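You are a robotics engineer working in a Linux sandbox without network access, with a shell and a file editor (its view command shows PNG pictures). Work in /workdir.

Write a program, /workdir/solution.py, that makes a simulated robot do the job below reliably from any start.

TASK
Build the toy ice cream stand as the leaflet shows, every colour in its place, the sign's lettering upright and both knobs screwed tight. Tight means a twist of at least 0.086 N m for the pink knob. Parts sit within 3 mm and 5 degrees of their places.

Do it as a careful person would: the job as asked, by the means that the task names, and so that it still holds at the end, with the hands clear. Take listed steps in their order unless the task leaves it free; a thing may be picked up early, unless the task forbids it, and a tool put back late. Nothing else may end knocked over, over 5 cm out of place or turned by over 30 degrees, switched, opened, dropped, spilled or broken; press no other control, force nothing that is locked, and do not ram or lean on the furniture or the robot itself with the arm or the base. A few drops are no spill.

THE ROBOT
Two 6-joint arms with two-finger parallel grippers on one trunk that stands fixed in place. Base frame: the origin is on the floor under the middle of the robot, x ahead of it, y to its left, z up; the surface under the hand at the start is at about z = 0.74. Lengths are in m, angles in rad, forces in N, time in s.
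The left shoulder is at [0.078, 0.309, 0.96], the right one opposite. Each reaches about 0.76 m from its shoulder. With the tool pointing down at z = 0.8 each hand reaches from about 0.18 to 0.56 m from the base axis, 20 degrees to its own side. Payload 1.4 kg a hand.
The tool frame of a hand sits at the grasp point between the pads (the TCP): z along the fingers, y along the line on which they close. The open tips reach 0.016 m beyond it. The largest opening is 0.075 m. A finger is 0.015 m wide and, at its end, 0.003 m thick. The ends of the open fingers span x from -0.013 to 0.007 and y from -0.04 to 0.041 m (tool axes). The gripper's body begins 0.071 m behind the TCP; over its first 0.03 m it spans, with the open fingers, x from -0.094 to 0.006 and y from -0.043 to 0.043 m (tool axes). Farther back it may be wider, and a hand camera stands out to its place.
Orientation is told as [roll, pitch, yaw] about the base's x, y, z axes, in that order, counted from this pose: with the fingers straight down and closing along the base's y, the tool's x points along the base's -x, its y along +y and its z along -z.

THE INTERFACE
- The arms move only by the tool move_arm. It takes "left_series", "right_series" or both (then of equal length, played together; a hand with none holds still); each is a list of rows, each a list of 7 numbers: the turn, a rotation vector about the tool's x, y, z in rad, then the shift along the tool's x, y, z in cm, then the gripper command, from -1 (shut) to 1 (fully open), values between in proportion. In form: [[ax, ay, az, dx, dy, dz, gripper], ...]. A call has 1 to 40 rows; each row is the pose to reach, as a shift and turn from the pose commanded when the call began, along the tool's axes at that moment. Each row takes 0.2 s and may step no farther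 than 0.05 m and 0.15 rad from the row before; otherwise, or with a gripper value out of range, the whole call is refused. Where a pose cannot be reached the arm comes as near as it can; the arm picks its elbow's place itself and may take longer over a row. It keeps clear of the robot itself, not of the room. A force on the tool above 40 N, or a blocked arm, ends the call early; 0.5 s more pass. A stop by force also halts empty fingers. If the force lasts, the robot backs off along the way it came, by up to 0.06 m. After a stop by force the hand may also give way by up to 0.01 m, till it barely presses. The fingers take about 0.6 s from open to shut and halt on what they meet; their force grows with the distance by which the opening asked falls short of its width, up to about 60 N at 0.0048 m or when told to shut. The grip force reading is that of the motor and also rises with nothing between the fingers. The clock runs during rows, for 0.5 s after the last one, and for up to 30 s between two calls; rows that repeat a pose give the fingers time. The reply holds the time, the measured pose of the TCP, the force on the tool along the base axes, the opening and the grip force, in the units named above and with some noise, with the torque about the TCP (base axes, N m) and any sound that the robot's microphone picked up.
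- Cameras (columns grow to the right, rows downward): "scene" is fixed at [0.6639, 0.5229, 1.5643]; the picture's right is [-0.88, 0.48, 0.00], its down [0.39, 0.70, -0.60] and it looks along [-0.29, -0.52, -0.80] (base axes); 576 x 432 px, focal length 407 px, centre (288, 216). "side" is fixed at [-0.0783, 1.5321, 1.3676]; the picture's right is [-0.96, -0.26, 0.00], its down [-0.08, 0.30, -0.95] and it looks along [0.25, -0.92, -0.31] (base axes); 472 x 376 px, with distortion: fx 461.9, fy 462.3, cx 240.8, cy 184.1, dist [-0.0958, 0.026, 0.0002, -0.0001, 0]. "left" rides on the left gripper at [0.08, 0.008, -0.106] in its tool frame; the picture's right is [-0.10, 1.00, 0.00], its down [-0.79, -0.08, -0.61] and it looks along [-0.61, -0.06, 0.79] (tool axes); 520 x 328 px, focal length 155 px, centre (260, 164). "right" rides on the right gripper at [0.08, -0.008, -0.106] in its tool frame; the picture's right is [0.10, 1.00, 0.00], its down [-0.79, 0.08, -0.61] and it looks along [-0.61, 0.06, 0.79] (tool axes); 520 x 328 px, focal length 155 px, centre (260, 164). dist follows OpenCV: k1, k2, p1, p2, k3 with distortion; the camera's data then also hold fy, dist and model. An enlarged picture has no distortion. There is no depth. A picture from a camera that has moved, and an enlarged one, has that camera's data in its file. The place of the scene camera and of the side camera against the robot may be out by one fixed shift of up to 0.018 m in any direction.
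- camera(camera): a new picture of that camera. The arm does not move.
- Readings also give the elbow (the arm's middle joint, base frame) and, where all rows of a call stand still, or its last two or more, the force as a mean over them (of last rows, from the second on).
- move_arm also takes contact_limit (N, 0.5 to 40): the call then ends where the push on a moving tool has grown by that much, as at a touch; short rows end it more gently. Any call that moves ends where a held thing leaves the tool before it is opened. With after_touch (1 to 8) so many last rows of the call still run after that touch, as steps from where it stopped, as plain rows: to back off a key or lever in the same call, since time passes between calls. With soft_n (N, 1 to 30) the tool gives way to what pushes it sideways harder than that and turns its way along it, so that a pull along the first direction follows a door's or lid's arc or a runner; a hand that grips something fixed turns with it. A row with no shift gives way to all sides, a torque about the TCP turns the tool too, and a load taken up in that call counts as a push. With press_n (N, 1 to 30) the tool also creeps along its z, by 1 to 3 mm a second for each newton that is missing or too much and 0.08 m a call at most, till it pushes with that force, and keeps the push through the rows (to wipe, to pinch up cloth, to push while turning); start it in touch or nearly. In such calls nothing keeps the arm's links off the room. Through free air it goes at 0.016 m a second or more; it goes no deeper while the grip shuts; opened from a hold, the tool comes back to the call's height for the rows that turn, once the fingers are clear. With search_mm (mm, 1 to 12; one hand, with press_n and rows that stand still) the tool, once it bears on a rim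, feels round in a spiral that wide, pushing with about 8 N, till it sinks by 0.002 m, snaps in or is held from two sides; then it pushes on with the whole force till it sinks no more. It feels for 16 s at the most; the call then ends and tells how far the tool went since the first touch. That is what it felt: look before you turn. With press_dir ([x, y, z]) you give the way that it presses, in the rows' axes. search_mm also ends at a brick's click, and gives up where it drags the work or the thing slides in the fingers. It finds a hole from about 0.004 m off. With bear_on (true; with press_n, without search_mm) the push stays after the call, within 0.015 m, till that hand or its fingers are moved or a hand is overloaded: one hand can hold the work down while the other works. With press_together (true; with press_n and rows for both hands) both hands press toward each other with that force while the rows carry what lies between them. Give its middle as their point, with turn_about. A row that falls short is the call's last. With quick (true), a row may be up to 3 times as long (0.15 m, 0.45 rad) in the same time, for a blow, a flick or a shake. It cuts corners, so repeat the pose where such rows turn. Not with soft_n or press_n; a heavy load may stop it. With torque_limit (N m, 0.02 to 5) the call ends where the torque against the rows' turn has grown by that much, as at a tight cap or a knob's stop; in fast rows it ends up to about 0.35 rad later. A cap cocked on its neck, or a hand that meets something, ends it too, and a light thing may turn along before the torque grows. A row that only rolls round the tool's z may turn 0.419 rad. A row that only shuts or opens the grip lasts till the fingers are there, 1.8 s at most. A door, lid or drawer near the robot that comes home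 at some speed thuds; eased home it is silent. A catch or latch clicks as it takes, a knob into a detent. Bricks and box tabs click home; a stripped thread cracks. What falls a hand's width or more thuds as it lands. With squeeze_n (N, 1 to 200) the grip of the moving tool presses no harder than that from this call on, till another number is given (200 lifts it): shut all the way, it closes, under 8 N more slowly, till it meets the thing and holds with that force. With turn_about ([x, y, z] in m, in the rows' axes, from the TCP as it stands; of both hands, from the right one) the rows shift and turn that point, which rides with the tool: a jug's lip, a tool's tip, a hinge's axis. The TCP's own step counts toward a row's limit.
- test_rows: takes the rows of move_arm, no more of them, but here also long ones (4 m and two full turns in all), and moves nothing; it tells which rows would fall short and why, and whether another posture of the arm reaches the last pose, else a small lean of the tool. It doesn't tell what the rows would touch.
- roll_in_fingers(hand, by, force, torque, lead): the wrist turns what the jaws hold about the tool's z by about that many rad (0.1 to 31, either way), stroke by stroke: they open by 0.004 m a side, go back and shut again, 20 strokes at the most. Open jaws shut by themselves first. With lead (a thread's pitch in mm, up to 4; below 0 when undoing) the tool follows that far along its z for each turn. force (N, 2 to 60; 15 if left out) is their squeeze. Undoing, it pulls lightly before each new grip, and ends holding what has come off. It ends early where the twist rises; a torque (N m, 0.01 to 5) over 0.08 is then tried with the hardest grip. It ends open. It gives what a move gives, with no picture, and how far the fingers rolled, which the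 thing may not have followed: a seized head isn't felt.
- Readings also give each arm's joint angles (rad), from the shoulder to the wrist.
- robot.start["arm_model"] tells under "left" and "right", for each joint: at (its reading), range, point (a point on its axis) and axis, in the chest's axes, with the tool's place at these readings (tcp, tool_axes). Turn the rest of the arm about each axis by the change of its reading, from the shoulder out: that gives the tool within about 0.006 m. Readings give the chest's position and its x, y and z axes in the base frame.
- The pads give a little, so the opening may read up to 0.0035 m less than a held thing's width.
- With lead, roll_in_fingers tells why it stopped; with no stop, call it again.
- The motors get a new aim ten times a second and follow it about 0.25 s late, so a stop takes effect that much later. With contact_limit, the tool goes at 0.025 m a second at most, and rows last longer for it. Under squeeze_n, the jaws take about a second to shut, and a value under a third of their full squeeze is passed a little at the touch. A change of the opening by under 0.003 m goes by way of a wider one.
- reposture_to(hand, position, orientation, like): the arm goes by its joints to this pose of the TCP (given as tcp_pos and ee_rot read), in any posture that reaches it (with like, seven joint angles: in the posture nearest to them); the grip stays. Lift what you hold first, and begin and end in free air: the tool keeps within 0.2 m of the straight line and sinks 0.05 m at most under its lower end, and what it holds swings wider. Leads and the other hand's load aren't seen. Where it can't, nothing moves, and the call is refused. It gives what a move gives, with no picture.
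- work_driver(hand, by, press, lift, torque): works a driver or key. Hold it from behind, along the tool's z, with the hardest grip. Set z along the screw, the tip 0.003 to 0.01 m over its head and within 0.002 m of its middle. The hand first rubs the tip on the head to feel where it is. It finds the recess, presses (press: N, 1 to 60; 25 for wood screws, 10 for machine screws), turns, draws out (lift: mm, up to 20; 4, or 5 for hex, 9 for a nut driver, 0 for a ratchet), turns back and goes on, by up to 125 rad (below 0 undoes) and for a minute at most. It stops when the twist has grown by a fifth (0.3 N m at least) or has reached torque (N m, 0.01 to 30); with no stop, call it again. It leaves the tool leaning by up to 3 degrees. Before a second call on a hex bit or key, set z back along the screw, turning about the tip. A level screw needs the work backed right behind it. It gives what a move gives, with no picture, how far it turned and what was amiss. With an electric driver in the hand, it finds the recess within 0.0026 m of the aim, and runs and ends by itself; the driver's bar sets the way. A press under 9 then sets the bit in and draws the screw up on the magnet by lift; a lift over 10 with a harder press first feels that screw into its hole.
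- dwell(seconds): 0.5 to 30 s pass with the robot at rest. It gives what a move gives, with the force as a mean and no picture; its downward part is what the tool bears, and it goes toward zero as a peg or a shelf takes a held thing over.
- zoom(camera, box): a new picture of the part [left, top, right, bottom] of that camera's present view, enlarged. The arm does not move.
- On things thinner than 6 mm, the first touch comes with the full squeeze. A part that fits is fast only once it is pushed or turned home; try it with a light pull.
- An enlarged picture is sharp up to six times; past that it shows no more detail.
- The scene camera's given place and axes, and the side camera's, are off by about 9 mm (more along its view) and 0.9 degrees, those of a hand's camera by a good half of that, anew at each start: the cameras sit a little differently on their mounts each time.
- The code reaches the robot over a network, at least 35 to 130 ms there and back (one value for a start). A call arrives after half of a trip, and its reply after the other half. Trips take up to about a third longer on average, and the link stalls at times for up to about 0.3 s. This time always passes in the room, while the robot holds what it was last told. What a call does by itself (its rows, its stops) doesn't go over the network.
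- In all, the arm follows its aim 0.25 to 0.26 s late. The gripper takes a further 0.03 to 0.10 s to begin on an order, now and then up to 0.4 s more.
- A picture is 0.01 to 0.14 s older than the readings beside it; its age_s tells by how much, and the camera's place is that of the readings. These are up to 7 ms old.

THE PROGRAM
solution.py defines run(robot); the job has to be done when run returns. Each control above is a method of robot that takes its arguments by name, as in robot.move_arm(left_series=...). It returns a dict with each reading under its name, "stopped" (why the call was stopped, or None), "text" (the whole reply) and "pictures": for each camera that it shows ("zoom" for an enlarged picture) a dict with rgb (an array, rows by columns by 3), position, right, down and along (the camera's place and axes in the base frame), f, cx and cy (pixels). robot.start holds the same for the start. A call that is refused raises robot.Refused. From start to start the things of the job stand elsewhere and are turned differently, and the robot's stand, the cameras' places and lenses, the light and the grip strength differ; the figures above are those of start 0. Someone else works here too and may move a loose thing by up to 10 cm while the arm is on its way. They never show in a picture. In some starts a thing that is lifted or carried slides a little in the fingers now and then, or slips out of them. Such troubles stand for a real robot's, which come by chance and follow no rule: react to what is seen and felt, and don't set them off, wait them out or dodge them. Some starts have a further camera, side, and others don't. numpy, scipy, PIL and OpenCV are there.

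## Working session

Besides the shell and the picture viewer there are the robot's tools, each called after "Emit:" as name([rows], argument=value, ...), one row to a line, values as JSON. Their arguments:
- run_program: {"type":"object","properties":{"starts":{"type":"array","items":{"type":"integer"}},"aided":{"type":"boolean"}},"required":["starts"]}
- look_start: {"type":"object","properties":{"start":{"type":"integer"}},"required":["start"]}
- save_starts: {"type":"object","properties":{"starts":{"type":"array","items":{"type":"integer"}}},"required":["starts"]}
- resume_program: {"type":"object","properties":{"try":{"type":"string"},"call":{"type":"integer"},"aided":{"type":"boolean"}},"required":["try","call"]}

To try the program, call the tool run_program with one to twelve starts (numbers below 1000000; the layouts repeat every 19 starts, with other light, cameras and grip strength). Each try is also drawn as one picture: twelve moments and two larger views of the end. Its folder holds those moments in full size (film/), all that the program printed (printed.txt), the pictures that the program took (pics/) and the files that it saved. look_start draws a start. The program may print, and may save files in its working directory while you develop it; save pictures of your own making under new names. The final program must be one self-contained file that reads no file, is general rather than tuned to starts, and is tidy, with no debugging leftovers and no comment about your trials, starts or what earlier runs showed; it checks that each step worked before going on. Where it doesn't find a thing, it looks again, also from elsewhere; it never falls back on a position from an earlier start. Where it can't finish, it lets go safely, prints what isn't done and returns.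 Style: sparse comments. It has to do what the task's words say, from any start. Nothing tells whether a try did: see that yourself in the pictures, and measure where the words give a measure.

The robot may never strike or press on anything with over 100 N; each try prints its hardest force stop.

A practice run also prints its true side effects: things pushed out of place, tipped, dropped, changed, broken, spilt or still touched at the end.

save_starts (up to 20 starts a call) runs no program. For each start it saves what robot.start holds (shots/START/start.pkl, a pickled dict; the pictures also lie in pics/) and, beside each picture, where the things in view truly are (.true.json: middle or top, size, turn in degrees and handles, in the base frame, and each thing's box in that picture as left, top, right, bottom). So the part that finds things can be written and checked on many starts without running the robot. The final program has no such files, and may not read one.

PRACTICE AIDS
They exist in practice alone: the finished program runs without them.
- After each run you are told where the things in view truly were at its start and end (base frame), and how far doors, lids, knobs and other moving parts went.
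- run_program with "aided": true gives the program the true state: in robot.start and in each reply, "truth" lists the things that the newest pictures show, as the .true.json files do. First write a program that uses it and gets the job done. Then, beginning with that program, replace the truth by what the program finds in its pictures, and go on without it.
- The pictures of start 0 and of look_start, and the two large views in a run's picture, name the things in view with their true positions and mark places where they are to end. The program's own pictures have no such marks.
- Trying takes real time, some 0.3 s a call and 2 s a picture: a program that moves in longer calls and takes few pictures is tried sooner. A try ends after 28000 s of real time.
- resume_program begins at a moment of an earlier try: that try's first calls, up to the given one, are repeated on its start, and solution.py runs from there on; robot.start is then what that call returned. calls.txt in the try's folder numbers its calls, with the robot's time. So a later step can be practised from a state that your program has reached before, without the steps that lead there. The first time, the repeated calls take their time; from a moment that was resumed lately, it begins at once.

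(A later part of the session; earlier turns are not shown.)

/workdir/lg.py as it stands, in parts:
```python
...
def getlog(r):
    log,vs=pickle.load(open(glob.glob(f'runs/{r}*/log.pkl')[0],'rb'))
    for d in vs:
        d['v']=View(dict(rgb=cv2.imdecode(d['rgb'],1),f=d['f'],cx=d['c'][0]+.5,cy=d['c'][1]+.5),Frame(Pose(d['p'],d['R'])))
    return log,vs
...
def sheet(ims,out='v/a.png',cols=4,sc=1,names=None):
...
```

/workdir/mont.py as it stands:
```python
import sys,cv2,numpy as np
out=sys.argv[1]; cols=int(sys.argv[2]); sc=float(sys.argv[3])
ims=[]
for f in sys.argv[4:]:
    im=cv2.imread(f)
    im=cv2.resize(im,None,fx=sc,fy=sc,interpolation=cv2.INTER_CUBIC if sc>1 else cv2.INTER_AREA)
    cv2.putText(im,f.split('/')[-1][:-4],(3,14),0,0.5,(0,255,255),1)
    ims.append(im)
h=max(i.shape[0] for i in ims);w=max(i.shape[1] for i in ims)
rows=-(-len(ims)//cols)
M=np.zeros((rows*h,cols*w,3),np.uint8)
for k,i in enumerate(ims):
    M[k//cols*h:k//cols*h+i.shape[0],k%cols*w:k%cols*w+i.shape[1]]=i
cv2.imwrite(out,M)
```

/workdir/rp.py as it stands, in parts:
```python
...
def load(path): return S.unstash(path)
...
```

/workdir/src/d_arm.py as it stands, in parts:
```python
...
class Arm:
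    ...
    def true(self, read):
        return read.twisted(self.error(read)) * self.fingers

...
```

Emit:
run_program(starts=[0,17,13,9,4,15])

```text
start 0: the program ran to its end; ended at 139 s after 194 calls; force stops 0; side effects: none; picture: runs/024_start0/film.png
truly, at the start (base frame, m): toy ice cream counter middle [0.353, 0.009, 0.758], turned -86.0 degrees; toy cone middle [0.565, 0.172, 0.773], turned -76.0 degrees; pink toy scoop middle [0.288, -0.204, 0.762], turned 14.0 degrees; brown toy scoop middle [0.222, -0.373, 0.762], turned -62.0 degrees; toy cream swirl middle [0.476, 0.13, 0.757], turned -176.0 degrees; toy cone middle [0.411, -0.338, 0.773], turned 139.0 degrees; yellow toy scoop middle [0.438, 0.341, 0.762], turned -159.0 degrees; green toy scoop middle [0.345, 0.197, 0.762], turned -71.0 degrees; toy cherry middle [0.248, -0.278, 0.754], turned 32.0 degrees; toy cone middle [0.308, 0.278, 0.773], turned 123.0 degrees; blue toy scoop middle [0.572, 0.074, 0.762], turned -83.0 degrees; purple toy scoop middle [0.311, 0.394, 0.762], turned 85.0 degrees; toy toffee stick middle [0.307, -0.324, 0.759], turned 110.0 degrees; green post middle [0.515, -0.089, 0.851], turned -121.0 degrees; green post middle [0.486, -0.137, 0.851], turned -121.0 degrees; ice cream sign middle [0.197, 0.015, 0.76], turned -96.0 degrees
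truly, at the end (base frame, m): toy ice cream counter middle [0.353, 0.009, 0.758], turned -86.0 degrees; toy cone middle [0.565, 0.172, 0.773], turned -76.0 degrees; pink toy scoop middle [0.288, -0.204, 0.762], turned 14.0 degrees; brown toy scoop middle [0.222, -0.373, 0.762], turned -62.0 degrees; toy cream swirl middle [0.476, 0.13, 0.757], turned -176.0 degrees; toy cone middle [0.411, -0.338, 0.773], turned 139.0 degrees; yellow toy scoop middle [0.438, 0.341, 0.762], turned -159.0 degrees; green toy scoop middle [0.345, 0.197, 0.762], turned -71.0 degrees; toy cherry middle [0.248, -0.278, 0.754], turned 32.0 degrees; toy cone middle [0.308, 0.278, 0.773], turned 123.0 degrees; blue toy scoop middle [0.572, 0.074, 0.762], turned -83.0 degrees; purple toy scoop middle [0.311, 0.394, 0.762], turned 85.0 degrees; toy toffee stick middle [0.307, -0.324, 0.759], turned 110.0 degrees; green post middle [0.515, -0.089, 0.851], turned -121.0 degrees; green post middle [0.486, -0.137, 0.851], turned -121.0 degrees; ice cream sign middle [0.197, 0.015, 0.76], turned -96.0 degrees
.py", line 1970, in run
    b.ease_out(sign); sign=[t for t in b.things if t.kind=='sign'][0]; say('sign now',sign.pose.p,sign.pose.yaw)
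    ~~~~~~~~~~^^^^^^
  File "solution.py", line 1587, in ease_out
    raise Trouble("no way to ease the sign out")
<run_path>.Trouble: no way to ease the sign out

start 17: the program ran to its end; ended at 103 s after 145 calls; force stops 0; side effects: none; picture: runs/024_start17/film.png
truly, at the start (base frame, m): toy ice cream counter middle [0.365, -0.097, 0.758], turned -99.0 degrees; toy cone middle [0.503, 0.114, 0.773], turned -175.0 degrees; pink toy scoop middle [0.253, -0.29, 0.762], turned 52.0 degrees; brown toy scoop middle [0.289, -0.424, 0.762], turned -45.0 degrees; toy cream swirl middle [0.397, 0.194, 0.757], turned -118.0 degrees; toy cone middle [0.529, -0.02, 0.773], turned -159.0 degrees; yellow toy scoop middle [0.555, 0.22, 0.762], turned -21.0 degrees; green toy scoop middle [0.212, 0.11, 0.762], turned 33.0 degrees; toy cherry middle [0.415, -0.36, 0.754], turned 75.0 degrees; toy cone middle [0.572, 0.097, 0.773], turned -81.0 degrees; blue toy scoop middle [0.537, -0.111, 0.762], turned 179.0 degrees; purple toy scoop middle [0.254, 0.229, 0.762], turned 155.0 degrees; toy toffee stick middle [0.445, -0.421, 0.759], turned 145.0 degrees; green post middle [0.533, -0.217, 0.851], turned -92.0 degrees; green post middle [0.531, -0.272, 0.851], turned -92.0 degrees; ice cream sign middle [0.194, -0.093, 0.76], turned -92.0 degrees
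truly, at the end (base frame, m): toy ice cream counter middle [0.365, -0.097, 0.758], turned -99.0 degrees; toy cone middle [0.503, 0.114, 0.773], turned -175.0 degrees; pink toy scoop middle [0.253, -0.29, 0.762], turned 52.0 degrees; brown toy scoop middle [0.289, -0.424, 0.762], turned -45.0 degrees; toy cream swirl middle [0.397, 0.194, 0.757], turned -118.0 degrees; toy cone middle [0.529, -0.02, 0.773], turned -159.0 degrees; yellow toy scoop middle [0.555, 0.22, 0.762], turned -21.0 degrees; green toy scoop middle [0.212, 0.11, 0.762], turned 33.0 degrees; toy cherry middle [0.415, -0.36, 0.754], turned 75.0 degrees; toy cone middle [0.572, 0.097, 0.773], turned -81.0 degrees; blue toy scoop middle [0.537, -0.111, 0.762], turned 179.0 degrees; purple toy scoop middle [0.254, 0.229, 0.762], turned 155.0 degrees; toy toffee stick middle [0.445, -0.421, 0.759], turned 145.0 degrees; green post middle [0.533, -0.217, 0.851], turned -92.0 degrees; green post middle [0.531, -0.272, 0.851], turned -92.0 degrees; ice cream sign middle [0.194, -0.093, 0.76], turned -92.0 degrees
.py", line 1970, in run
    b.ease_out(sign); sign=[t for t in b.things if t.kind=='sign'][0]; say('sign now',sign.pose.p,sign.pose.yaw)
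    ~~~~~~~~~~^^^^^^
  File "solution.py", line 1587, in ease_out
    raise Trouble("no way to ease the sign out")
<run_path>.Trouble: no way to ease the sign out

start 13: the program ran to its end; ended at 171 s after 234 calls; force stops 0; side effects: none; picture: runs/024_start13/film.png
truly, at the start (base frame, m): toy ice cream counter middle [0.444, 0.004, 0.758], turned 10.0 degrees; toy cone middle [0.271, 0.403, 0.773], turned -2.0 degrees; pink toy scoop middle [0.231, -0.228, 0.762], turned -102.0 degrees; brown toy scoop middle [0.345, -0.361, 0.762], turned 107.0 degrees; toy cream swirl middle [0.515, 0.164, 0.757], turned 146.0 degrees; toy cone middle [0.35, -0.286, 0.773], turned 35.0 degrees; yellow toy scoop middle [0.303, 0.175, 0.762], turned -60.0 degrees; green toy scoop middle [0.239, 0.327, 0.762], turned -148.0 degrees; toy cherry middle [0.41, -0.285, 0.754], turned 90.0 degrees; toy cone middle [0.439, 0.149, 0.773], turned 173.0 degrees; blue toy scoop middle [0.509, -0.372, 0.762], turned 133.0 degrees; purple toy scoop middle [0.514, 0.333, 0.762], turned -16.0 degrees; toy toffee stick middle [0.328, -0.206, 0.759], turned -153.0 degrees; green post middle [0.458, -0.143, 0.851], turned -121.0 degrees; green post middle [0.429, -0.191, 0.851], turned -121.0 degrees; ice cream sign middle [0.198, 0.052, 0.76], turned -93.0 degrees
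truly, at the end (base frame, m): toy ice cream counter middle [0.444, 0.004, 0.758], turned 10.0 degrees; toy cone middle [0.271, 0.403, 0.773], turned -2.0 degrees; pink toy scoop middle [0.231, -0.228, 0.762], turned -102.0 degrees; brown toy scoop middle [0.345, -0.361, 0.762], turned 107.0 degrees; toy cream swirl middle [0.515, 0.164, 0.757], turned 146.0 degrees; toy cone middle [0.35, -0.286, 0.773], turned 35.0 degrees; yellow toy scoop middle [0.303, 0.175, 0.762], turned -60.0 degrees; green toy scoop middle [0.239, 0.327, 0.762], turned -148.0 degrees; toy cherry middle [0.41, -0.285, 0.754], turned 90.0 degrees; toy cone middle [0.439, 0.149, 0.773], turned 173.0 degrees; blue toy scoop middle [0.509, -0.372, 0.762], turned 133.0 degrees; purple toy scoop middle [0.514, 0.333, 0.762], turned -16.0 degrees; toy toffee stick middle [0.328, -0.206, 0.759], turned -153.0 degrees; green post middle [0.458, -0.143, 0.851], turned -121.0 degrees; green post middle [0.429, -0.191, 0.851], turned -121.0 degrees; ice cream sign middle [0.202, 0.069, 0.76], turned -90.0 degrees

start 9: the program ran to its end; ended at 124 s after 178 calls; force stops 0; side effects: none; picture: runs/024_start9/film.png
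truly, at the start (base frame, m): toy ice cream counter middle [0.417, -0.047, 0.758], turned -87.0 degrees; toy cone middle [0.443, 0.218, 0.773], turned 102.0 degrees; pink toy scoop middle [0.322, -0.384, 0.762], turned 38.0 degrees; brown toy scoop middle [0.279, -0.221, 0.762], turned -12.0 degrees; toy cream swirl middle [0.519, 0.28, 0.757], turned -152.0 degrees; toy cone middle [0.595, 0.081, 0.773], turned -11.0 degrees; yellow toy scoop middle [0.598, 0.146, 0.762], turned 176.0 degrees; green toy scoop middle [0.263, 0.179, 0.762], turned -49.0 degrees; toy cherry middle [0.319, -0.305, 0.754], turned 169.0 degrees; toy cone middle [0.359, 0.221, 0.773], turned -100.0 degrees; blue toy scoop middle [0.462, -0.404, 0.762], turned 128.0 degrees; purple toy scoop middle [0.317, 0.325, 0.762], turned -22.0 degrees; toy toffee stick middle [0.242, -0.045, 0.759], turned 35.0 degrees; green post middle [0.567, -0.2, 0.851], turned -110.0 degrees; green post middle [0.548, -0.252, 0.851], turned -110.0 degrees; ice cream sign middle [0.285, -0.03, 0.76], turned -90.0 degrees
truly, at the end (base frame, m): toy ice cream counter middle [0.417, -0.047, 0.758], turned -87.0 degrees; toy cone middle [0.443, 0.218, 0.773], turned 102.0 degrees; pink toy scoop middle [0.322, -0.384, 0.762], turned 38.0 degrees; brown toy scoop middle [0.279, -0.221, 0.762], turned -12.0 degrees; toy cream swirl middle [0.519, 0.28, 0.757], turned -152.0 degrees; toy cone middle [0.595, 0.081, 0.773], turned -11.0 degrees; yellow toy scoop middle [0.598, 0.146, 0.762], turned 176.0 degrees; green toy scoop middle [0.263, 0.179, 0.762], turned -49.0 degrees; toy cherry middle [0.319, -0.305, 0.754], turned 169.0 degrees; toy cone middle [0.359, 0.221, 0.773], turned -100.0 degrees; blue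 toy scoop middle [0.462, -0.404, 0.762], turned 128.0 degrees; purple toy scoop middle [0.317, 0.325, 0.762], turned -22.0 degrees; toy toffee stick middle [0.242, -0.045, 0.759], turned 35.0 degrees; green post middle [0.567, -0.2, 0.851], turned -110.0 degrees; green post middle [0.548, -0.252, 0.851], turned -110.0 degrees; ice cream sign middle [0.285, -0.03, 0.76], turned -90.0 degrees

start 4: the program ran to its end; ended at 119 s after 119 calls; force stops 0; side effects: none; picture: runs/024_start4/film.png
truly, at the start (base frame, m): toy ice cream counter middle [0.476, 0.015, 0.758], turned -6.0 degrees; toy cone middle [0.572, 0.156, 0.773], turned 50.0 degrees; pink toy scoop middle [0.338, -0.186, 0.762], turned 2.0 degrees; brown toy scoop middle [0.479, -0.181, 0.762], turned -79.0 degrees; toy cream swirl middle [0.478, 0.314, 0.757], turned 72.0 degrees; toy cone middle [0.505, -0.269, 0.773], turned 165.0 degrees; yellow toy scoop middle [0.381, 0.144, 0.762], turned 2.0 degrees; green toy scoop middle [0.288, 0.217, 0.762], turned 11.0 degrees; toy cherry middle [0.406, -0.401, 0.754], turned -104.0 degrees; toy cone middle [0.249, 0.309, 0.773], turned 57.0 degrees; blue toy scoop middle [0.313, -0.384, 0.762], turned 0.0 degrees; purple toy scoop middle [0.59, 0.334, 0.762], turned 18.0 degrees; toy toffee stick middle [0.473, -0.103, 0.759], turned 178.0 degrees; green post middle [0.632, -0.124, 0.851], turned -125.0 degrees; green post middle [0.6, -0.17, 0.851], turned -125.0 degrees; ice cream sign middle [0.288, -0.097, 0.76], turned -90.0 degrees
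truly, at the end (base frame, m): toy ice cream counter middle [0.476, 0.015, 0.758], turned -6.0 degrees; toy cone middle [0.572, 0.156, 0.773], turned 50.0 degrees; pink toy scoop middle [0.338, -0.186, 0.762], turned 2.0 degrees; brown toy scoop middle [0.479, -0.181, 0.762], turned -79.0 degrees; toy cream swirl middle [0.478, 0.314, 0.757], turned 72.0 degrees; toy cone middle [0.505, -0.269, 0.773], turned 165.0 degrees; yellow toy scoop middle [0.381, 0.144, 0.762], turned 2.0 degrees; green toy scoop middle [0.288, 0.217, 0.762], turned 11.0 degrees; toy cherry middle [0.406, -0.401, 0.754], turned -104.0 degrees; toy cone middle [0.249, 0.309, 0.773], turned 57.0 degrees; blue toy scoop middle [0.313, -0.384, 0.762], turned 0.0 degrees; purple toy scoop middle [0.59, 0.334, 0.762], turned 18.0 degrees; toy toffee stick middle [0.473, -0.103, 0.759], turned 178.0 degrees; green post middle [0.632, -0.124, 0.851], turned -125.0 degrees; green post middle [0.6, -0.17, 0.851], turned -125.0 degrees; ice cream sign middle [0.288, -0.097, 0.76], turned -90.0 degrees
avel(arm, arm.parking)
    ~~~~~~~~~~~^^^^^^^^^^^^^^^^^^
  File "solution.py", line 1130, in travel
    way = space.route(arm.pose, goal, margin)
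  File "solution.py", line 1056, in route
    raise Trouble(f"no free way for the {self.arm.side} arm")
<run_path>.Trouble: no free way for the right arm

start 15: the program ran to its end; ended at 121 s after 147 calls; force stops 0; side effects: none; picture: runs/024_start15/film.png
truly, at the start (base frame, m): toy ice cream counter middle [0.405, -0.105, 0.758], turned -98.0 degrees; toy cone middle [0.544, 0.295, 0.773], turned 9.0 degrees; pink toy scoop middle [0.294, -0.477, 0.762], turned -11.0 degrees; brown toy scoop middle [0.466, -0.476, 0.762], turned -61.0 degrees; toy cream swirl middle [0.473, 0.239, 0.757], turned 136.0 degrees; toy cone middle [0.609, -0.205, 0.773], turned -35.0 degrees; yellow toy scoop middle [0.32, 0.25, 0.762], turned -146.0 degrees; green toy scoop middle [0.29, 0.165, 0.762], turned 26.0 degrees; toy cherry middle [0.539, -0.189, 0.754], turned 91.0 degrees; toy cone middle [0.65, 0.088, 0.773], turned 55.0 degrees; blue toy scoop middle [0.365, -0.342, 0.762], turned -2.0 degrees; purple toy scoop middle [0.403, 0.224, 0.762], turned 158.0 degrees; toy toffee stick middle [0.587, -0.049, 0.759], turned 84.0 degrees; green post middle [0.551, -0.311, 0.851], turned -86.0 degrees; green post middle [0.554, -0.367, 0.851], turned -86.0 degrees; ice cream sign middle [0.256, -0.092, 0.76], turned -90.0 degrees
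truly, at the end (base frame, m): toy ice cream counter middle [0.405, -0.105, 0.758], turned -98.0 degrees; toy cone middle [0.544, 0.295, 0.773], turned 9.0 degrees; pink toy scoop middle [0.294, -0.477, 0.762], turned -11.0 degrees; brown toy scoop middle [0.466, -0.476, 0.762], turned -61.0 degrees; toy cream swirl middle [0.473, 0.239, 0.757], turned 136.0 degrees; toy cone middle [0.609, -0.205, 0.773], turned -35.0 degrees; yellow toy scoop middle [0.32, 0.25, 0.762], turned -146.0 degrees; green toy scoop middle [0.29, 0.165, 0.762], turned 26.0 degrees; toy cherry middle [0.539, -0.189, 0.754], turned 91.0 degrees; toy cone middle [0.65, 0.088, 0.773], turned 55.0 degrees; blue toy scoop middle [0.365, -0.342, 0.762], turned -2.0 degrees; purple toy scoop middle [0.403, 0.224, 0.762], turned 158.0 degrees; toy toffee stick middle [0.587, -0.049, 0.759], turned 84.0 degrees; green post middle [0.551, -0.311, 0.851], turned -86.0 degrees; green post middle [0.554, -0.367, 0.851], turned -86.0 degrees; ice cream sign middle [0.256, -0.092, 0.76], turned -90.0 degrees
```

```bash
cd /workdir; for n in 0 4 9; do echo == $n; grep -v 'hand off\|^.*register.*0\.[789].*doubt 0.00' runs/024_start$n/dbg.txt | grep -v travel | awk '{ if ($3=="find") printf "%s:%s ", $4,$5; else print }' | cut -c1-260 | grep -v '^  \|^Trace' ; done; grep travel runs/024_start4/dbg.txt | tail -4; grep -A30 'ease out' runs/024_start13/dbg.txt | cut -c1-250; grep -h 'real' runs/024_*/dbg.txt
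```

```text
== 0
[4 5] counter scene [0.65, 0.42] [0.3529 0.0201 0.74  ] -1.4947217542733706
[5 5] register scene 0 0.95 doubt 0.0338
[7 5] register side 0 0.85 doubt 0.0418
[41 22] register left 0 0.90 doubt 0.0323
[67 33] register right 0 0.86 doubt 0.0417
[92 42] leaflet 0.76 [0.6399 0.0304 0.7463]
sign:0.32 post:0.46 post:0.47 blue:0.72 purple:0.62 green:0.67 pink:0.69 yellow:0.73 brown:0.54 cherry:0.49 toffee:0.66 knob:0.67 knob:0.64 cone:0.63 cone:0.63 cone:0.67 swirl:0.64 [96 78] fingers left [-0.6 -1.6 -2.5 -2.9  3.6  5.5] [(93, 0.7849462365591398),
[98 80] fingers left [-1.  -1.7 -2.3 -0.2  1.3  2.8] [(86, 0.6046511627906976), (95, 0.7368421052631579)]
[107 97] fingers right [10.7  1.4 -8.7 -2.2  0.7 -6.4] [(106, 0.7641509433962265), (101, 0.7920792079207921)]
[109 99] fingers right [10.2  1.5 -8.3 -5.7 -2.3 -6.2] [(112, 0.6160714285714286), (98, 0.6428571428571429)]
[113 105] register right 0 1.00 doubt 0.0034
[114 110] STASH m01 call 114
[145 110] counter 1.62 0.65 [0.3528 0.0201 0.74  ] -1.49469699545012
[145 110] beliefs sig:2.0/13 pos:1.1/72 pos:1.3/72 blu:1.8/79 pur:1.9/68 gre:1.6/69 pin:1.9/63 yel:1.9/74 bro:1.3/55 che:1.5/52 tof:1.6/56 kno:1.5/61 kno:1.6/67 con:2.0/71 con:0.8/80 con:2.0/75 swi:1.5/50
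[154 120] register left 0 1.00 doubt 0.0017
[179 132] register right 0 1.00 doubt 0.0017
[194 139] beliefs sig:4.8/35 pos:3.2/68 pos:3.9/66 blu:4.9/80 pur:3.8/71 gre:4.2/78 pin:5.1/72 yel:6.0/77 bro:3.5/63 che:2.9/55 tof:3.2/70 kno:4.4/72 kno:3.7/69 con:4.6/68 con:4.7/68 con:6.1/71 swi:4.4/69
[194 139] Traceback (most recent call last):
<run_path>.Trouble: no way to ease the sign out

[194 139] real 386 s
== 4
[4 5] counter scene [0.1, 0.1] [0.2412 0.0063 0.74  ] -1.85303064635258
[5 5] counter scene [0.1, 0.1, 0.13, 0.1] [0.3064 0.1673 0.74  ] 1.6496556381998053
[6 5] counter scene [0.1, 0.1, 0.13, 0.1, 0.15, 0.13] [0.2859 0.1316 0.74  ] 1.0228599256576274
[8 5] counter left [0.12, 0.13] [ 0.8168 -0.0911  0.74  ] 2.56165502834492
[9 5] counter left [0.12, 0.13, 0.42, 0.35] [0.5462 0.0098 0.74  ] -0.09298733396057526
[10 5] register scene 1 0.82 doubt 0.0389
[12 5] register side 9 0.86 doubt 0.0333
[47 29] register left 9 0.84 doubt 0.0392
[73 40] register right 11 0.70 doubt 0.0363
[98 50] leaflet 0.74 [0.772  0.0234 0.7459]
sign:0.40 post:0.36 post:0.38 blue:0.41 purple:0.56 green:0.65 pink:0.48 yellow:0.70 brown:0.54 cherry:0.39 toffee:0.64 knob:0.54 knob:0.49 cone:0.51 cone:0.54 cone:0.50 swirl:0.52 [102 86] fingers left [ 3.2  0.8 -8.3  2.4  7.6  4.2] [(90, 0.8333333333333334)
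[104 88] fingers left [ 3.6  0.8 -9.   2.   8.1  7. ] [(87, 0.7011494252873564), (97, 0.6185567010309279)]
[106 91] register left 0 1.00 doubt 0.0045
[108 95] register left 0 1.00 doubt 0.0042
[113 113] fingers right [ 11.5   6.6 -10.6   1.4   7.2  -7.6] [(103, 0.7572815533980582), (98, 0.7857142857142857)]
[115 114] fingers right [ 11.2   6.7 -10.3   1.7   5.1  -8.1] [(113, 0.7079646017699115), (78, 0.5897435897435898)]
[119 119] register right 0 1.00 doubt 0.0029
[119 119] Traceback (most recent call last):
<run_path>.Trouble: no free way for the right arm

[119 119] real 335 s
== 9
[4 4] counter scene [0.52, 0.32] [ 0.4055 -0.064   0.74  ] -1.5208235016295322
[5 4] register scene 0 0.94 doubt 0.0330
[7 4] register side 0 0.93 doubt 0.0315
[41 21] register left 0 0.73 doubt 0.0343
[67 31] register right 0 0.88 doubt 0.0389
[84 37] leaflet 0.78 [0.664  0.0618 0.7467]
sign:0.42 post:0.06 post:0.06 blue:0.50 purple:0.57 green:0.65 pink:0.45 yellow:0.66 brown:0.70 cherry:0.54 toffee:0.53 knob:0.48 knob:0.49 cone:0.61 cone:0.59 cone:0.59 swirl:0.47 post:0.06 post:0.06 [86 71] register left 0 1.00 doubt 0.0073
[88 73] fingers left [ 9.4 -0.3 -2.7  1.3  1.3  1.1] [(111, 0.7477477477477478), (116, 0.7155172413793104)]
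[90 75] fingers left [ 9.1 -0.3 -2.3  0.4 -1.3  2.5] [(107, 0.6635514018691588), (108, 0.5555555555555556)]
[94 80] register left 0 1.00 doubt 0.0027
[99 89] fingers right [ 1.2 -2.3 -2.9 -9.1  5.6  1.1] [(103, 0.8058252427184466), (96, 0.875)]
[101 91] fingers right [  0.9  -2.3  -2.8 -11.3   4.   -0.3] [(104, 0.5288461538461539), (87, 0.7241379310344828)]
[103 95] register right 0 1.00 doubt 0.0076
[105 97] register right 0 1.00 doubt 0.0040
[106 101] STASH m01 call 106
[137 101] counter 1.82 0.64 [ 0.4055 -0.0641  0.74  ] -1.5205496599697883
post:0.00 post:0.00 [171 121] register right 0 1.00 doubt 0.0033
[178 124] beliefs sig:4.9/43 blu:4.6/52 pur:3.7/66 gre:3.4/69 pin:4.1/51 yel:5.3/71 bro:4.2/70 che:2.8/54 tof:3.8/64 kno:4.0/60 kno:3.6/52 con:5.4/63 con:4.3/67 con:5.3/65 swi:3.0/46
post:0.15 post:0.15 post:fallen post:fallen post:0.15 post:0.15 [178 124] real 390 s
[115 114] travel right [array([0.407, 0.012, 0.854])]
[117 117] travel right [array([0.535, 0.011, 0.921])]
    self.travel(arm, arm.parking)
  File "solution.py", line 1130, in travel
[143 110] ease out right 133 1.7166087704439383 [0.2092 0.0414 0.7391] 1.5209327833035613
[144 117] travel right [array([ 0.25 , -0.335,  0.92 ]), array([ 0.199, -0.115,  0.813])]
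[147 121]   look sign:0.43[71, 98] hand [-1.5 -0.1  1.8 -0.9  2.9  0.4]
[149 123]   look sign:0.58[67] hand [-0.1 -0.1  0.1 -2.6  0.2 -0.1]
[153 130] travel right [array([ 0.24 , -0.315,  0.904]), array([ 0.19, -0.5 ,  1.  ])]
[183 135] counter 1.49 0.65 [ 0.4548 -0.0066  0.74  ] 0.16695056795237898
[183 135] find sign  0.21 [0.213  0.0603 0.7383] lean 0.00
[183 135] travel left [array([0.255, 0.323, 1.03 ])]
[185 150] register left 0 0.95 doubt 0.0031
[185 150]   hand off left [-0.1  1.1 -0.6 -0.7 -0.   3.1]
[190 150] travel left [array([0.336, 0.176, 1.03 ])]
[192 152] register left 0 0.96 doubt 0.0016
[192 152]   hand off left [ 0.8  0.4  0.1  0.8 -0.6  2.7]
[198 152] travel left [array([0.458, 0.324, 1.03 ])]
[200 155] register left 0 0.98 doubt 0.0027
[200 155]   hand off left [-0.3745 -0.0879  0.3659 -1.146  -0.0041  0.6643]
[206 155] travel left [array([0.24, 0.42, 1.  ])]
[207 158] travel right [array([ 0.279, -0.272,  1.03 ])]
[209 161] register right 0 0.95 doubt 0.0017
[209 161]   hand off right [-0.5  0.3  0.2  0.  -1.7 -0.7]
[215 161] travel right [array([ 0.33 , -0.137,  1.03 ])]
[217 164] register right 0 0.99 doubt 0.0015
[217 164]   hand off right [-0.2 -0.1  0.  -1.8 -0.1 -1. ]
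[225 164] travel right [array([ 0.444, -0.346,  1.03 ])]
[227 167] register right 0 0.94 doubt 0.0021
[227 167]   hand off right [-0.0761  0.1105 -0.2639  1.1454  0.2072  0.1368]
[233 167] travel right [array([ 0.19, -0.5 ,  1.  ])]
[234 171] beliefs pos:3.3/67 pos:3.1/45 blu:4.8/76 pur:4.6/73 gre:4.9/73 pin:4.3/50 yel:5.7/79 bro:4.2/58 che:3.6/71 tof:3.2/73 kno:3.4/70 kno:3.3/68 con:4.0/70 con:4.8/61 con:6.2/65 swi:3.6/62
[234 171] find sign  0.46 [0.2133 0.0588 0.739 ] lean 0.00
[234 171] sign now [0.2133 0.0588 0.739 ] 1.5621417569406628
[234 171] real 464 s
[194 139] real 386 s
[234 171] real 464 s
[147 118] real 327 s
[145 101] real 283 s
[119 119] real 335 s
[178 124] real 390 s
```

```bash
cd /workdir && export OMP_NUM_THREADS=1 OPENBLAS_NUM_THREADS=1 && cat > e25.py <<'E'
from lg import *
ims=[]
log,vs=getlog('024_start4'); ims+=[vs[k]['v'].rgb for k in (0,4,6)]
log,vs=getlog('024_start9'); 
full=[d for d in vs if d['f']<470 and d['n']>8 and (d['cam'] in('scene','side') or d['f']<170)]
ims+=[d['v'].rgb for d in full[:5]]
sheet(ims,cols=4,sc=0.85)
E
python3 e25.py; ls runs/024_start13/ | head -20
```

```text
L0147.jpg
L0149.jpg
calls.txt
dbg.txt
film
film.png
log.pkl
m01.pkl
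pics
printed.txt
solution.py
```

View /workdir/v/a.png

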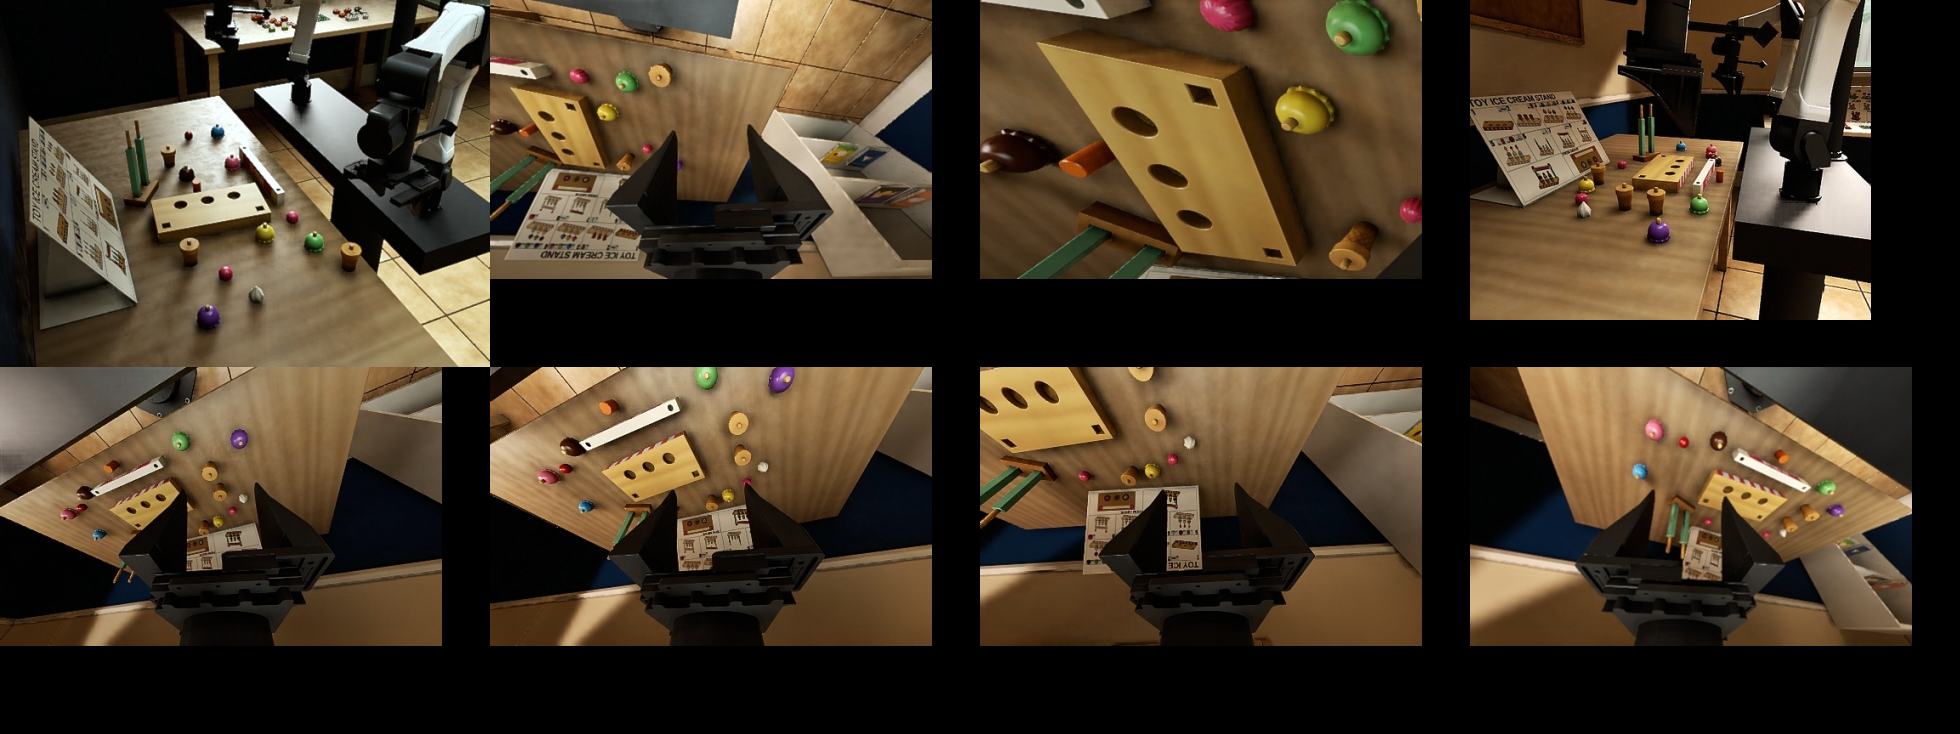

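Emit:
save_starts(starts=[1000,1001,1002,1003,1004,1005,1006,1007,1008,1009,1010,1011,1012,1013,1014,1015,1016,1017,1018,1019])

```text
shots/1000: start.pkl, pics/000_scene.true.json, pics/000_right.true.json, pics/000_left.true.json, pics/000_side.true.json
shots/1001: start.pkl, pics/000_scene.true.json, pics/000_right.true.json, pics/000_left.true.json, pics/000_side.true.json
shots/1002: start.pkl, pics/000_scene.true.json, pics/000_right.true.json, pics/000_left.true.json, pics/000_side.true.json
shots/1003: start.pkl, pics/000_scene.true.json, pics/000_right.true.json, pics/000_left.true.json, pics/000_side.true.json
shots/1004: start.pkl, pics/000_scene.true.json, pics/000_right.true.json, pics/000_left.true.json, pics/000_side.true.json
shots/1005: start.pkl, pics/000_scene.true.json, pics/000_right.true.json, pics/000_left.true.json, pics/000_side.true.json
shots/1006: start.pkl, pics/000_scene.true.json, pics/000_right.true.json, pics/000_left.true.json, pics/000_side.true.json
shots/1007: start.pkl, pics/000_scene.true.json, pics/000_right.true.json, pics/000_left.true.json, pics/000_side.true.json
shots/1008: start.pkl, pics/000_scene.true.json, pics/000_right.true.json, pics/000_left.true.json, pics/000_side.true.json
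shots/1009: start.pkl, pics/000_scene.true.json, pics/000_right.true.json, pics/000_left.true.json, pics/000_side.true.json
shots/1010: start.pkl, pics/000_scene.true.json, pics/000_right.true.json, pics/000_left.true.json, pics/000_side.true.json
shots/1011: start.pkl, pics/000_scene.true.json, pics/000_right.true.json, pics/000_left.true.json, pics/000_side.true.json
shots/1012: start.pkl, pics/000_scene.true.json, pics/000_right.true.json, pics/000_left.true.json, pics/000_side.true.json
shots/1013: start.pkl, pics/000_scene.true.json, pics/000_right.true.json, pics/000_left.true.json, pics/000_side.true.json
shots/1014: start.pkl, pics/000_scene.true.json, pics/000_right.true.json, pics/000_left.true.json, pics/000_side.true.json
shots/1015: start.pkl, pics/000_scene.true.json, pics/000_right.true.json, pics/000_left.true.json, pics/000_side.true.json
shots/1016: start.pkl, pics/000_scene.true.json, pics/000_right.true.json, pics/000_left.true.json, pics/000_side.true.json
shots/1017: start.pkl, pics/000_scene.true.json, pics/000_right.true.json, pics/000_left.true.json, pics/000_side.true.json
shots/1018: start.pkl, pics/000_scene.true.json, pics/000_right.true.json, pics/000_left.true.json, pics/000_side.true.json
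shots/1019: start.pkl, pics/000_scene.true.json, pics/000_right.true.json, pics/000_left.true.json, pics/000_side.true.json
```

Emit:
save_starts(starts=[1020,1021,1022,1023,1024,1025,1026,1027,1028,1029,1030,1031,1032,1033,1034,1035,1036,1037,1038,1039])

```text
shots/1020: start.pkl, pics/000_scene.true.json, pics/000_right.true.json, pics/000_left.true.json, pics/000_side.true.json
shots/1021: start.pkl, pics/000_scene.true.json, pics/000_right.true.json, pics/000_left.true.json, pics/000_side.true.json
shots/1022: start.pkl, pics/000_scene.true.json, pics/000_right.true.json, pics/000_left.true.json, pics/000_side.true.json
shots/1023: start.pkl, pics/000_scene.true.json, pics/000_right.true.json, pics/000_left.true.json, pics/000_side.true.json
shots/1024: start.pkl, pics/000_scene.true.json, pics/000_right.true.json, pics/000_left.true.json, pics/000_side.true.json
shots/1025: start.pkl, pics/000_scene.true.json, pics/000_right.true.json, pics/000_left.true.json, pics/000_side.true.json
shots/1026: start.pkl, pics/000_scene.true.json, pics/000_right.true.json, pics/000_left.true.json, pics/000_side.true.json
shots/1027: start.pkl, pics/000_scene.true.json, pics/000_right.true.json, pics/000_left.true.json, pics/000_side.true.json
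shots/1028: start.pkl, pics/000_scene.true.json, pics/000_right.true.json, pics/000_left.true.json, pics/000_side.true.json
shots/1029: start.pkl, pics/000_scene.true.json, pics/000_right.true.json, pics/000_left.true.json, pics/000_side.true.json
shots/1030: start.pkl, pics/000_scene.true.json, pics/000_right.true.json, pics/000_left.true.json, pics/000_side.true.json
shots/1031: start.pkl, pics/000_scene.true.json, pics/000_right.true.json, pics/000_left.true.json, pics/000_side.true.json
shots/1032: start.pkl, pics/000_scene.true.json, pics/000_right.true.json, pics/000_left.true.json, pics/000_side.true.json
shots/1033: start.pkl, pics/000_scene.true.json, pics/000_right.true.json, pics/000_left.true.json, pics/000_side.true.json
shots/1034: start.pkl, pics/000_scene.true.json, pics/000_right.true.json, pics/000_left.true.json, pics/000_side.true.json
shots/1035: start.pkl, pics/000_scene.true.json, pics/000_right.true.json, pics/000_left.true.json, pics/000_side.true.json
shots/1036: start.pkl, pics/000_scene.true.json, pics/000_right.true.json, pics/000_left.true.json, pics/000_side.true.json
shots/1037: start.pkl, pics/000_scene.true.json, pics/000_right.true.json, pics/000_left.true.json, pics/000_side.true.json
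shots/1038: start.pkl, pics/000_scene.true.json, pics/000_right.true.json, pics/000_left.true.json, pics/000_side.true.json
shots/1039: start.pkl, pics/000_scene.true.json, pics/000_right.true.json, pics/000_left.true.json, pics/000_side.true.json
```

Emit:
save_starts(starts=[1040,1041,1042,1043,1044,1045,1046,1047,1048,1049,1050,1051,1052,1053,1054,1055,1056,1057,1058,1059])

```text
shots/1040: start.pkl, pics/000_scene.true.json, pics/000_right.true.json, pics/000_left.true.json, pics/000_side.true.json
shots/1041: start.pkl, pics/000_scene.true.json, pics/000_right.true.json, pics/000_left.true.json, pics/000_side.true.json
shots/1042: start.pkl, pics/000_scene.true.json, pics/000_right.true.json, pics/000_left.true.json, pics/000_side.true.json
shots/1043: start.pkl, pics/000_scene.true.json, pics/000_right.true.json, pics/000_left.true.json, pics/000_side.true.json
shots/1044: start.pkl, pics/000_scene.true.json, pics/000_right.true.json, pics/000_left.true.json, pics/000_side.true.json
shots/1045: start.pkl, pics/000_scene.true.json, pics/000_right.true.json, pics/000_left.true.json, pics/000_side.true.json
shots/1046: start.pkl, pics/000_scene.true.json, pics/000_right.true.json, pics/000_left.true.json, pics/000_side.true.json
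shots/1047: start.pkl, pics/000_scene.true.json, pics/000_right.true.json, pics/000_left.true.json, pics/000_side.true.json
shots/1048: start.pkl, pics/000_scene.true.json, pics/000_right.true.json, pics/000_left.true.json, pics/000_side.true.json
shots/1049: start.pkl, pics/000_scene.true.json, pics/000_right.true.json, pics/000_left.true.json, pics/000_side.true.json
shots/1050: start.pkl, pics/000_scene.true.json, pics/000_right.true.json, pics/000_left.true.json, pics/000_side.true.json
shots/1051: start.pkl, pics/000_scene.true.json, pics/000_right.true.json, pics/000_left.true.json, pics/000_side.true.json
shots/1052: start.pkl, pics/000_scene.true.json, pics/000_right.true.json, pics/000_left.true.json, pics/000_side.true.json
shots/1053: start.pkl, pics/000_scene.true.json, pics/000_right.true.json, pics/000_left.true.json, pics/000_side.true.json
shots/1054: start.pkl, pics/000_scene.true.json, pics/000_right.true.json, pics/000_left.true.json, pics/000_side.true.json
shots/1055: start.pkl, pics/000_scene.true.json, pics/000_right.true.json, pics/000_left.true.json, pics/000_side.true.json
shots/1056: start.pkl, pics/000_scene.true.json, pics/000_right.true.json, pics/000_left.true.json, pics/000_side.true.json
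shots/1057: start.pkl, pics/000_scene.true.json, pics/000_right.true.json, pics/000_left.true.json, pics/000_side.true.json
shots/1058: start.pkl, pics/000_scene.true.json, pics/000_right.true.json, pics/000_left.true.json, pics/000_side.true.json
shots/1059: start.pkl, pics/000_scene.true.json, pics/000_right.true.json, pics/000_left.true.json, pics/000_side.true.json
```

```bash
cd /workdir && python3 -c "
import json
d=json.load(open('shots/1000/pics/000_scene.true.json'))
print({k:(v if k!='things' else v[:2]) for k,v in d.items()})
"; python3 mont.py v/a.png 10 0.33 shots/10[0-5]?/pics/000_scene.png
```

```text
{'time_s': 0.0, 'things': [{'name': 'toy ice cream counter', 'centre': [0.458, -0.115, 0.758], 'size': [0.28, 0.136, 0.036], 'yaw': -89.0, 'tilt': 0, 'foot_top_z': [0.74, 0.776], 'box': [233, 147, 308, 253]}, {'name': 'toy cone', 'centre': [0.504, 0.342, 0.773], 'size': [0.044, 0.044, 0.067], 'yaw': 61.0, 'tilt': 0, 'foot_top_z': [0.74, 0.807], 'box': [193, 370, 220, 402]}]}
```

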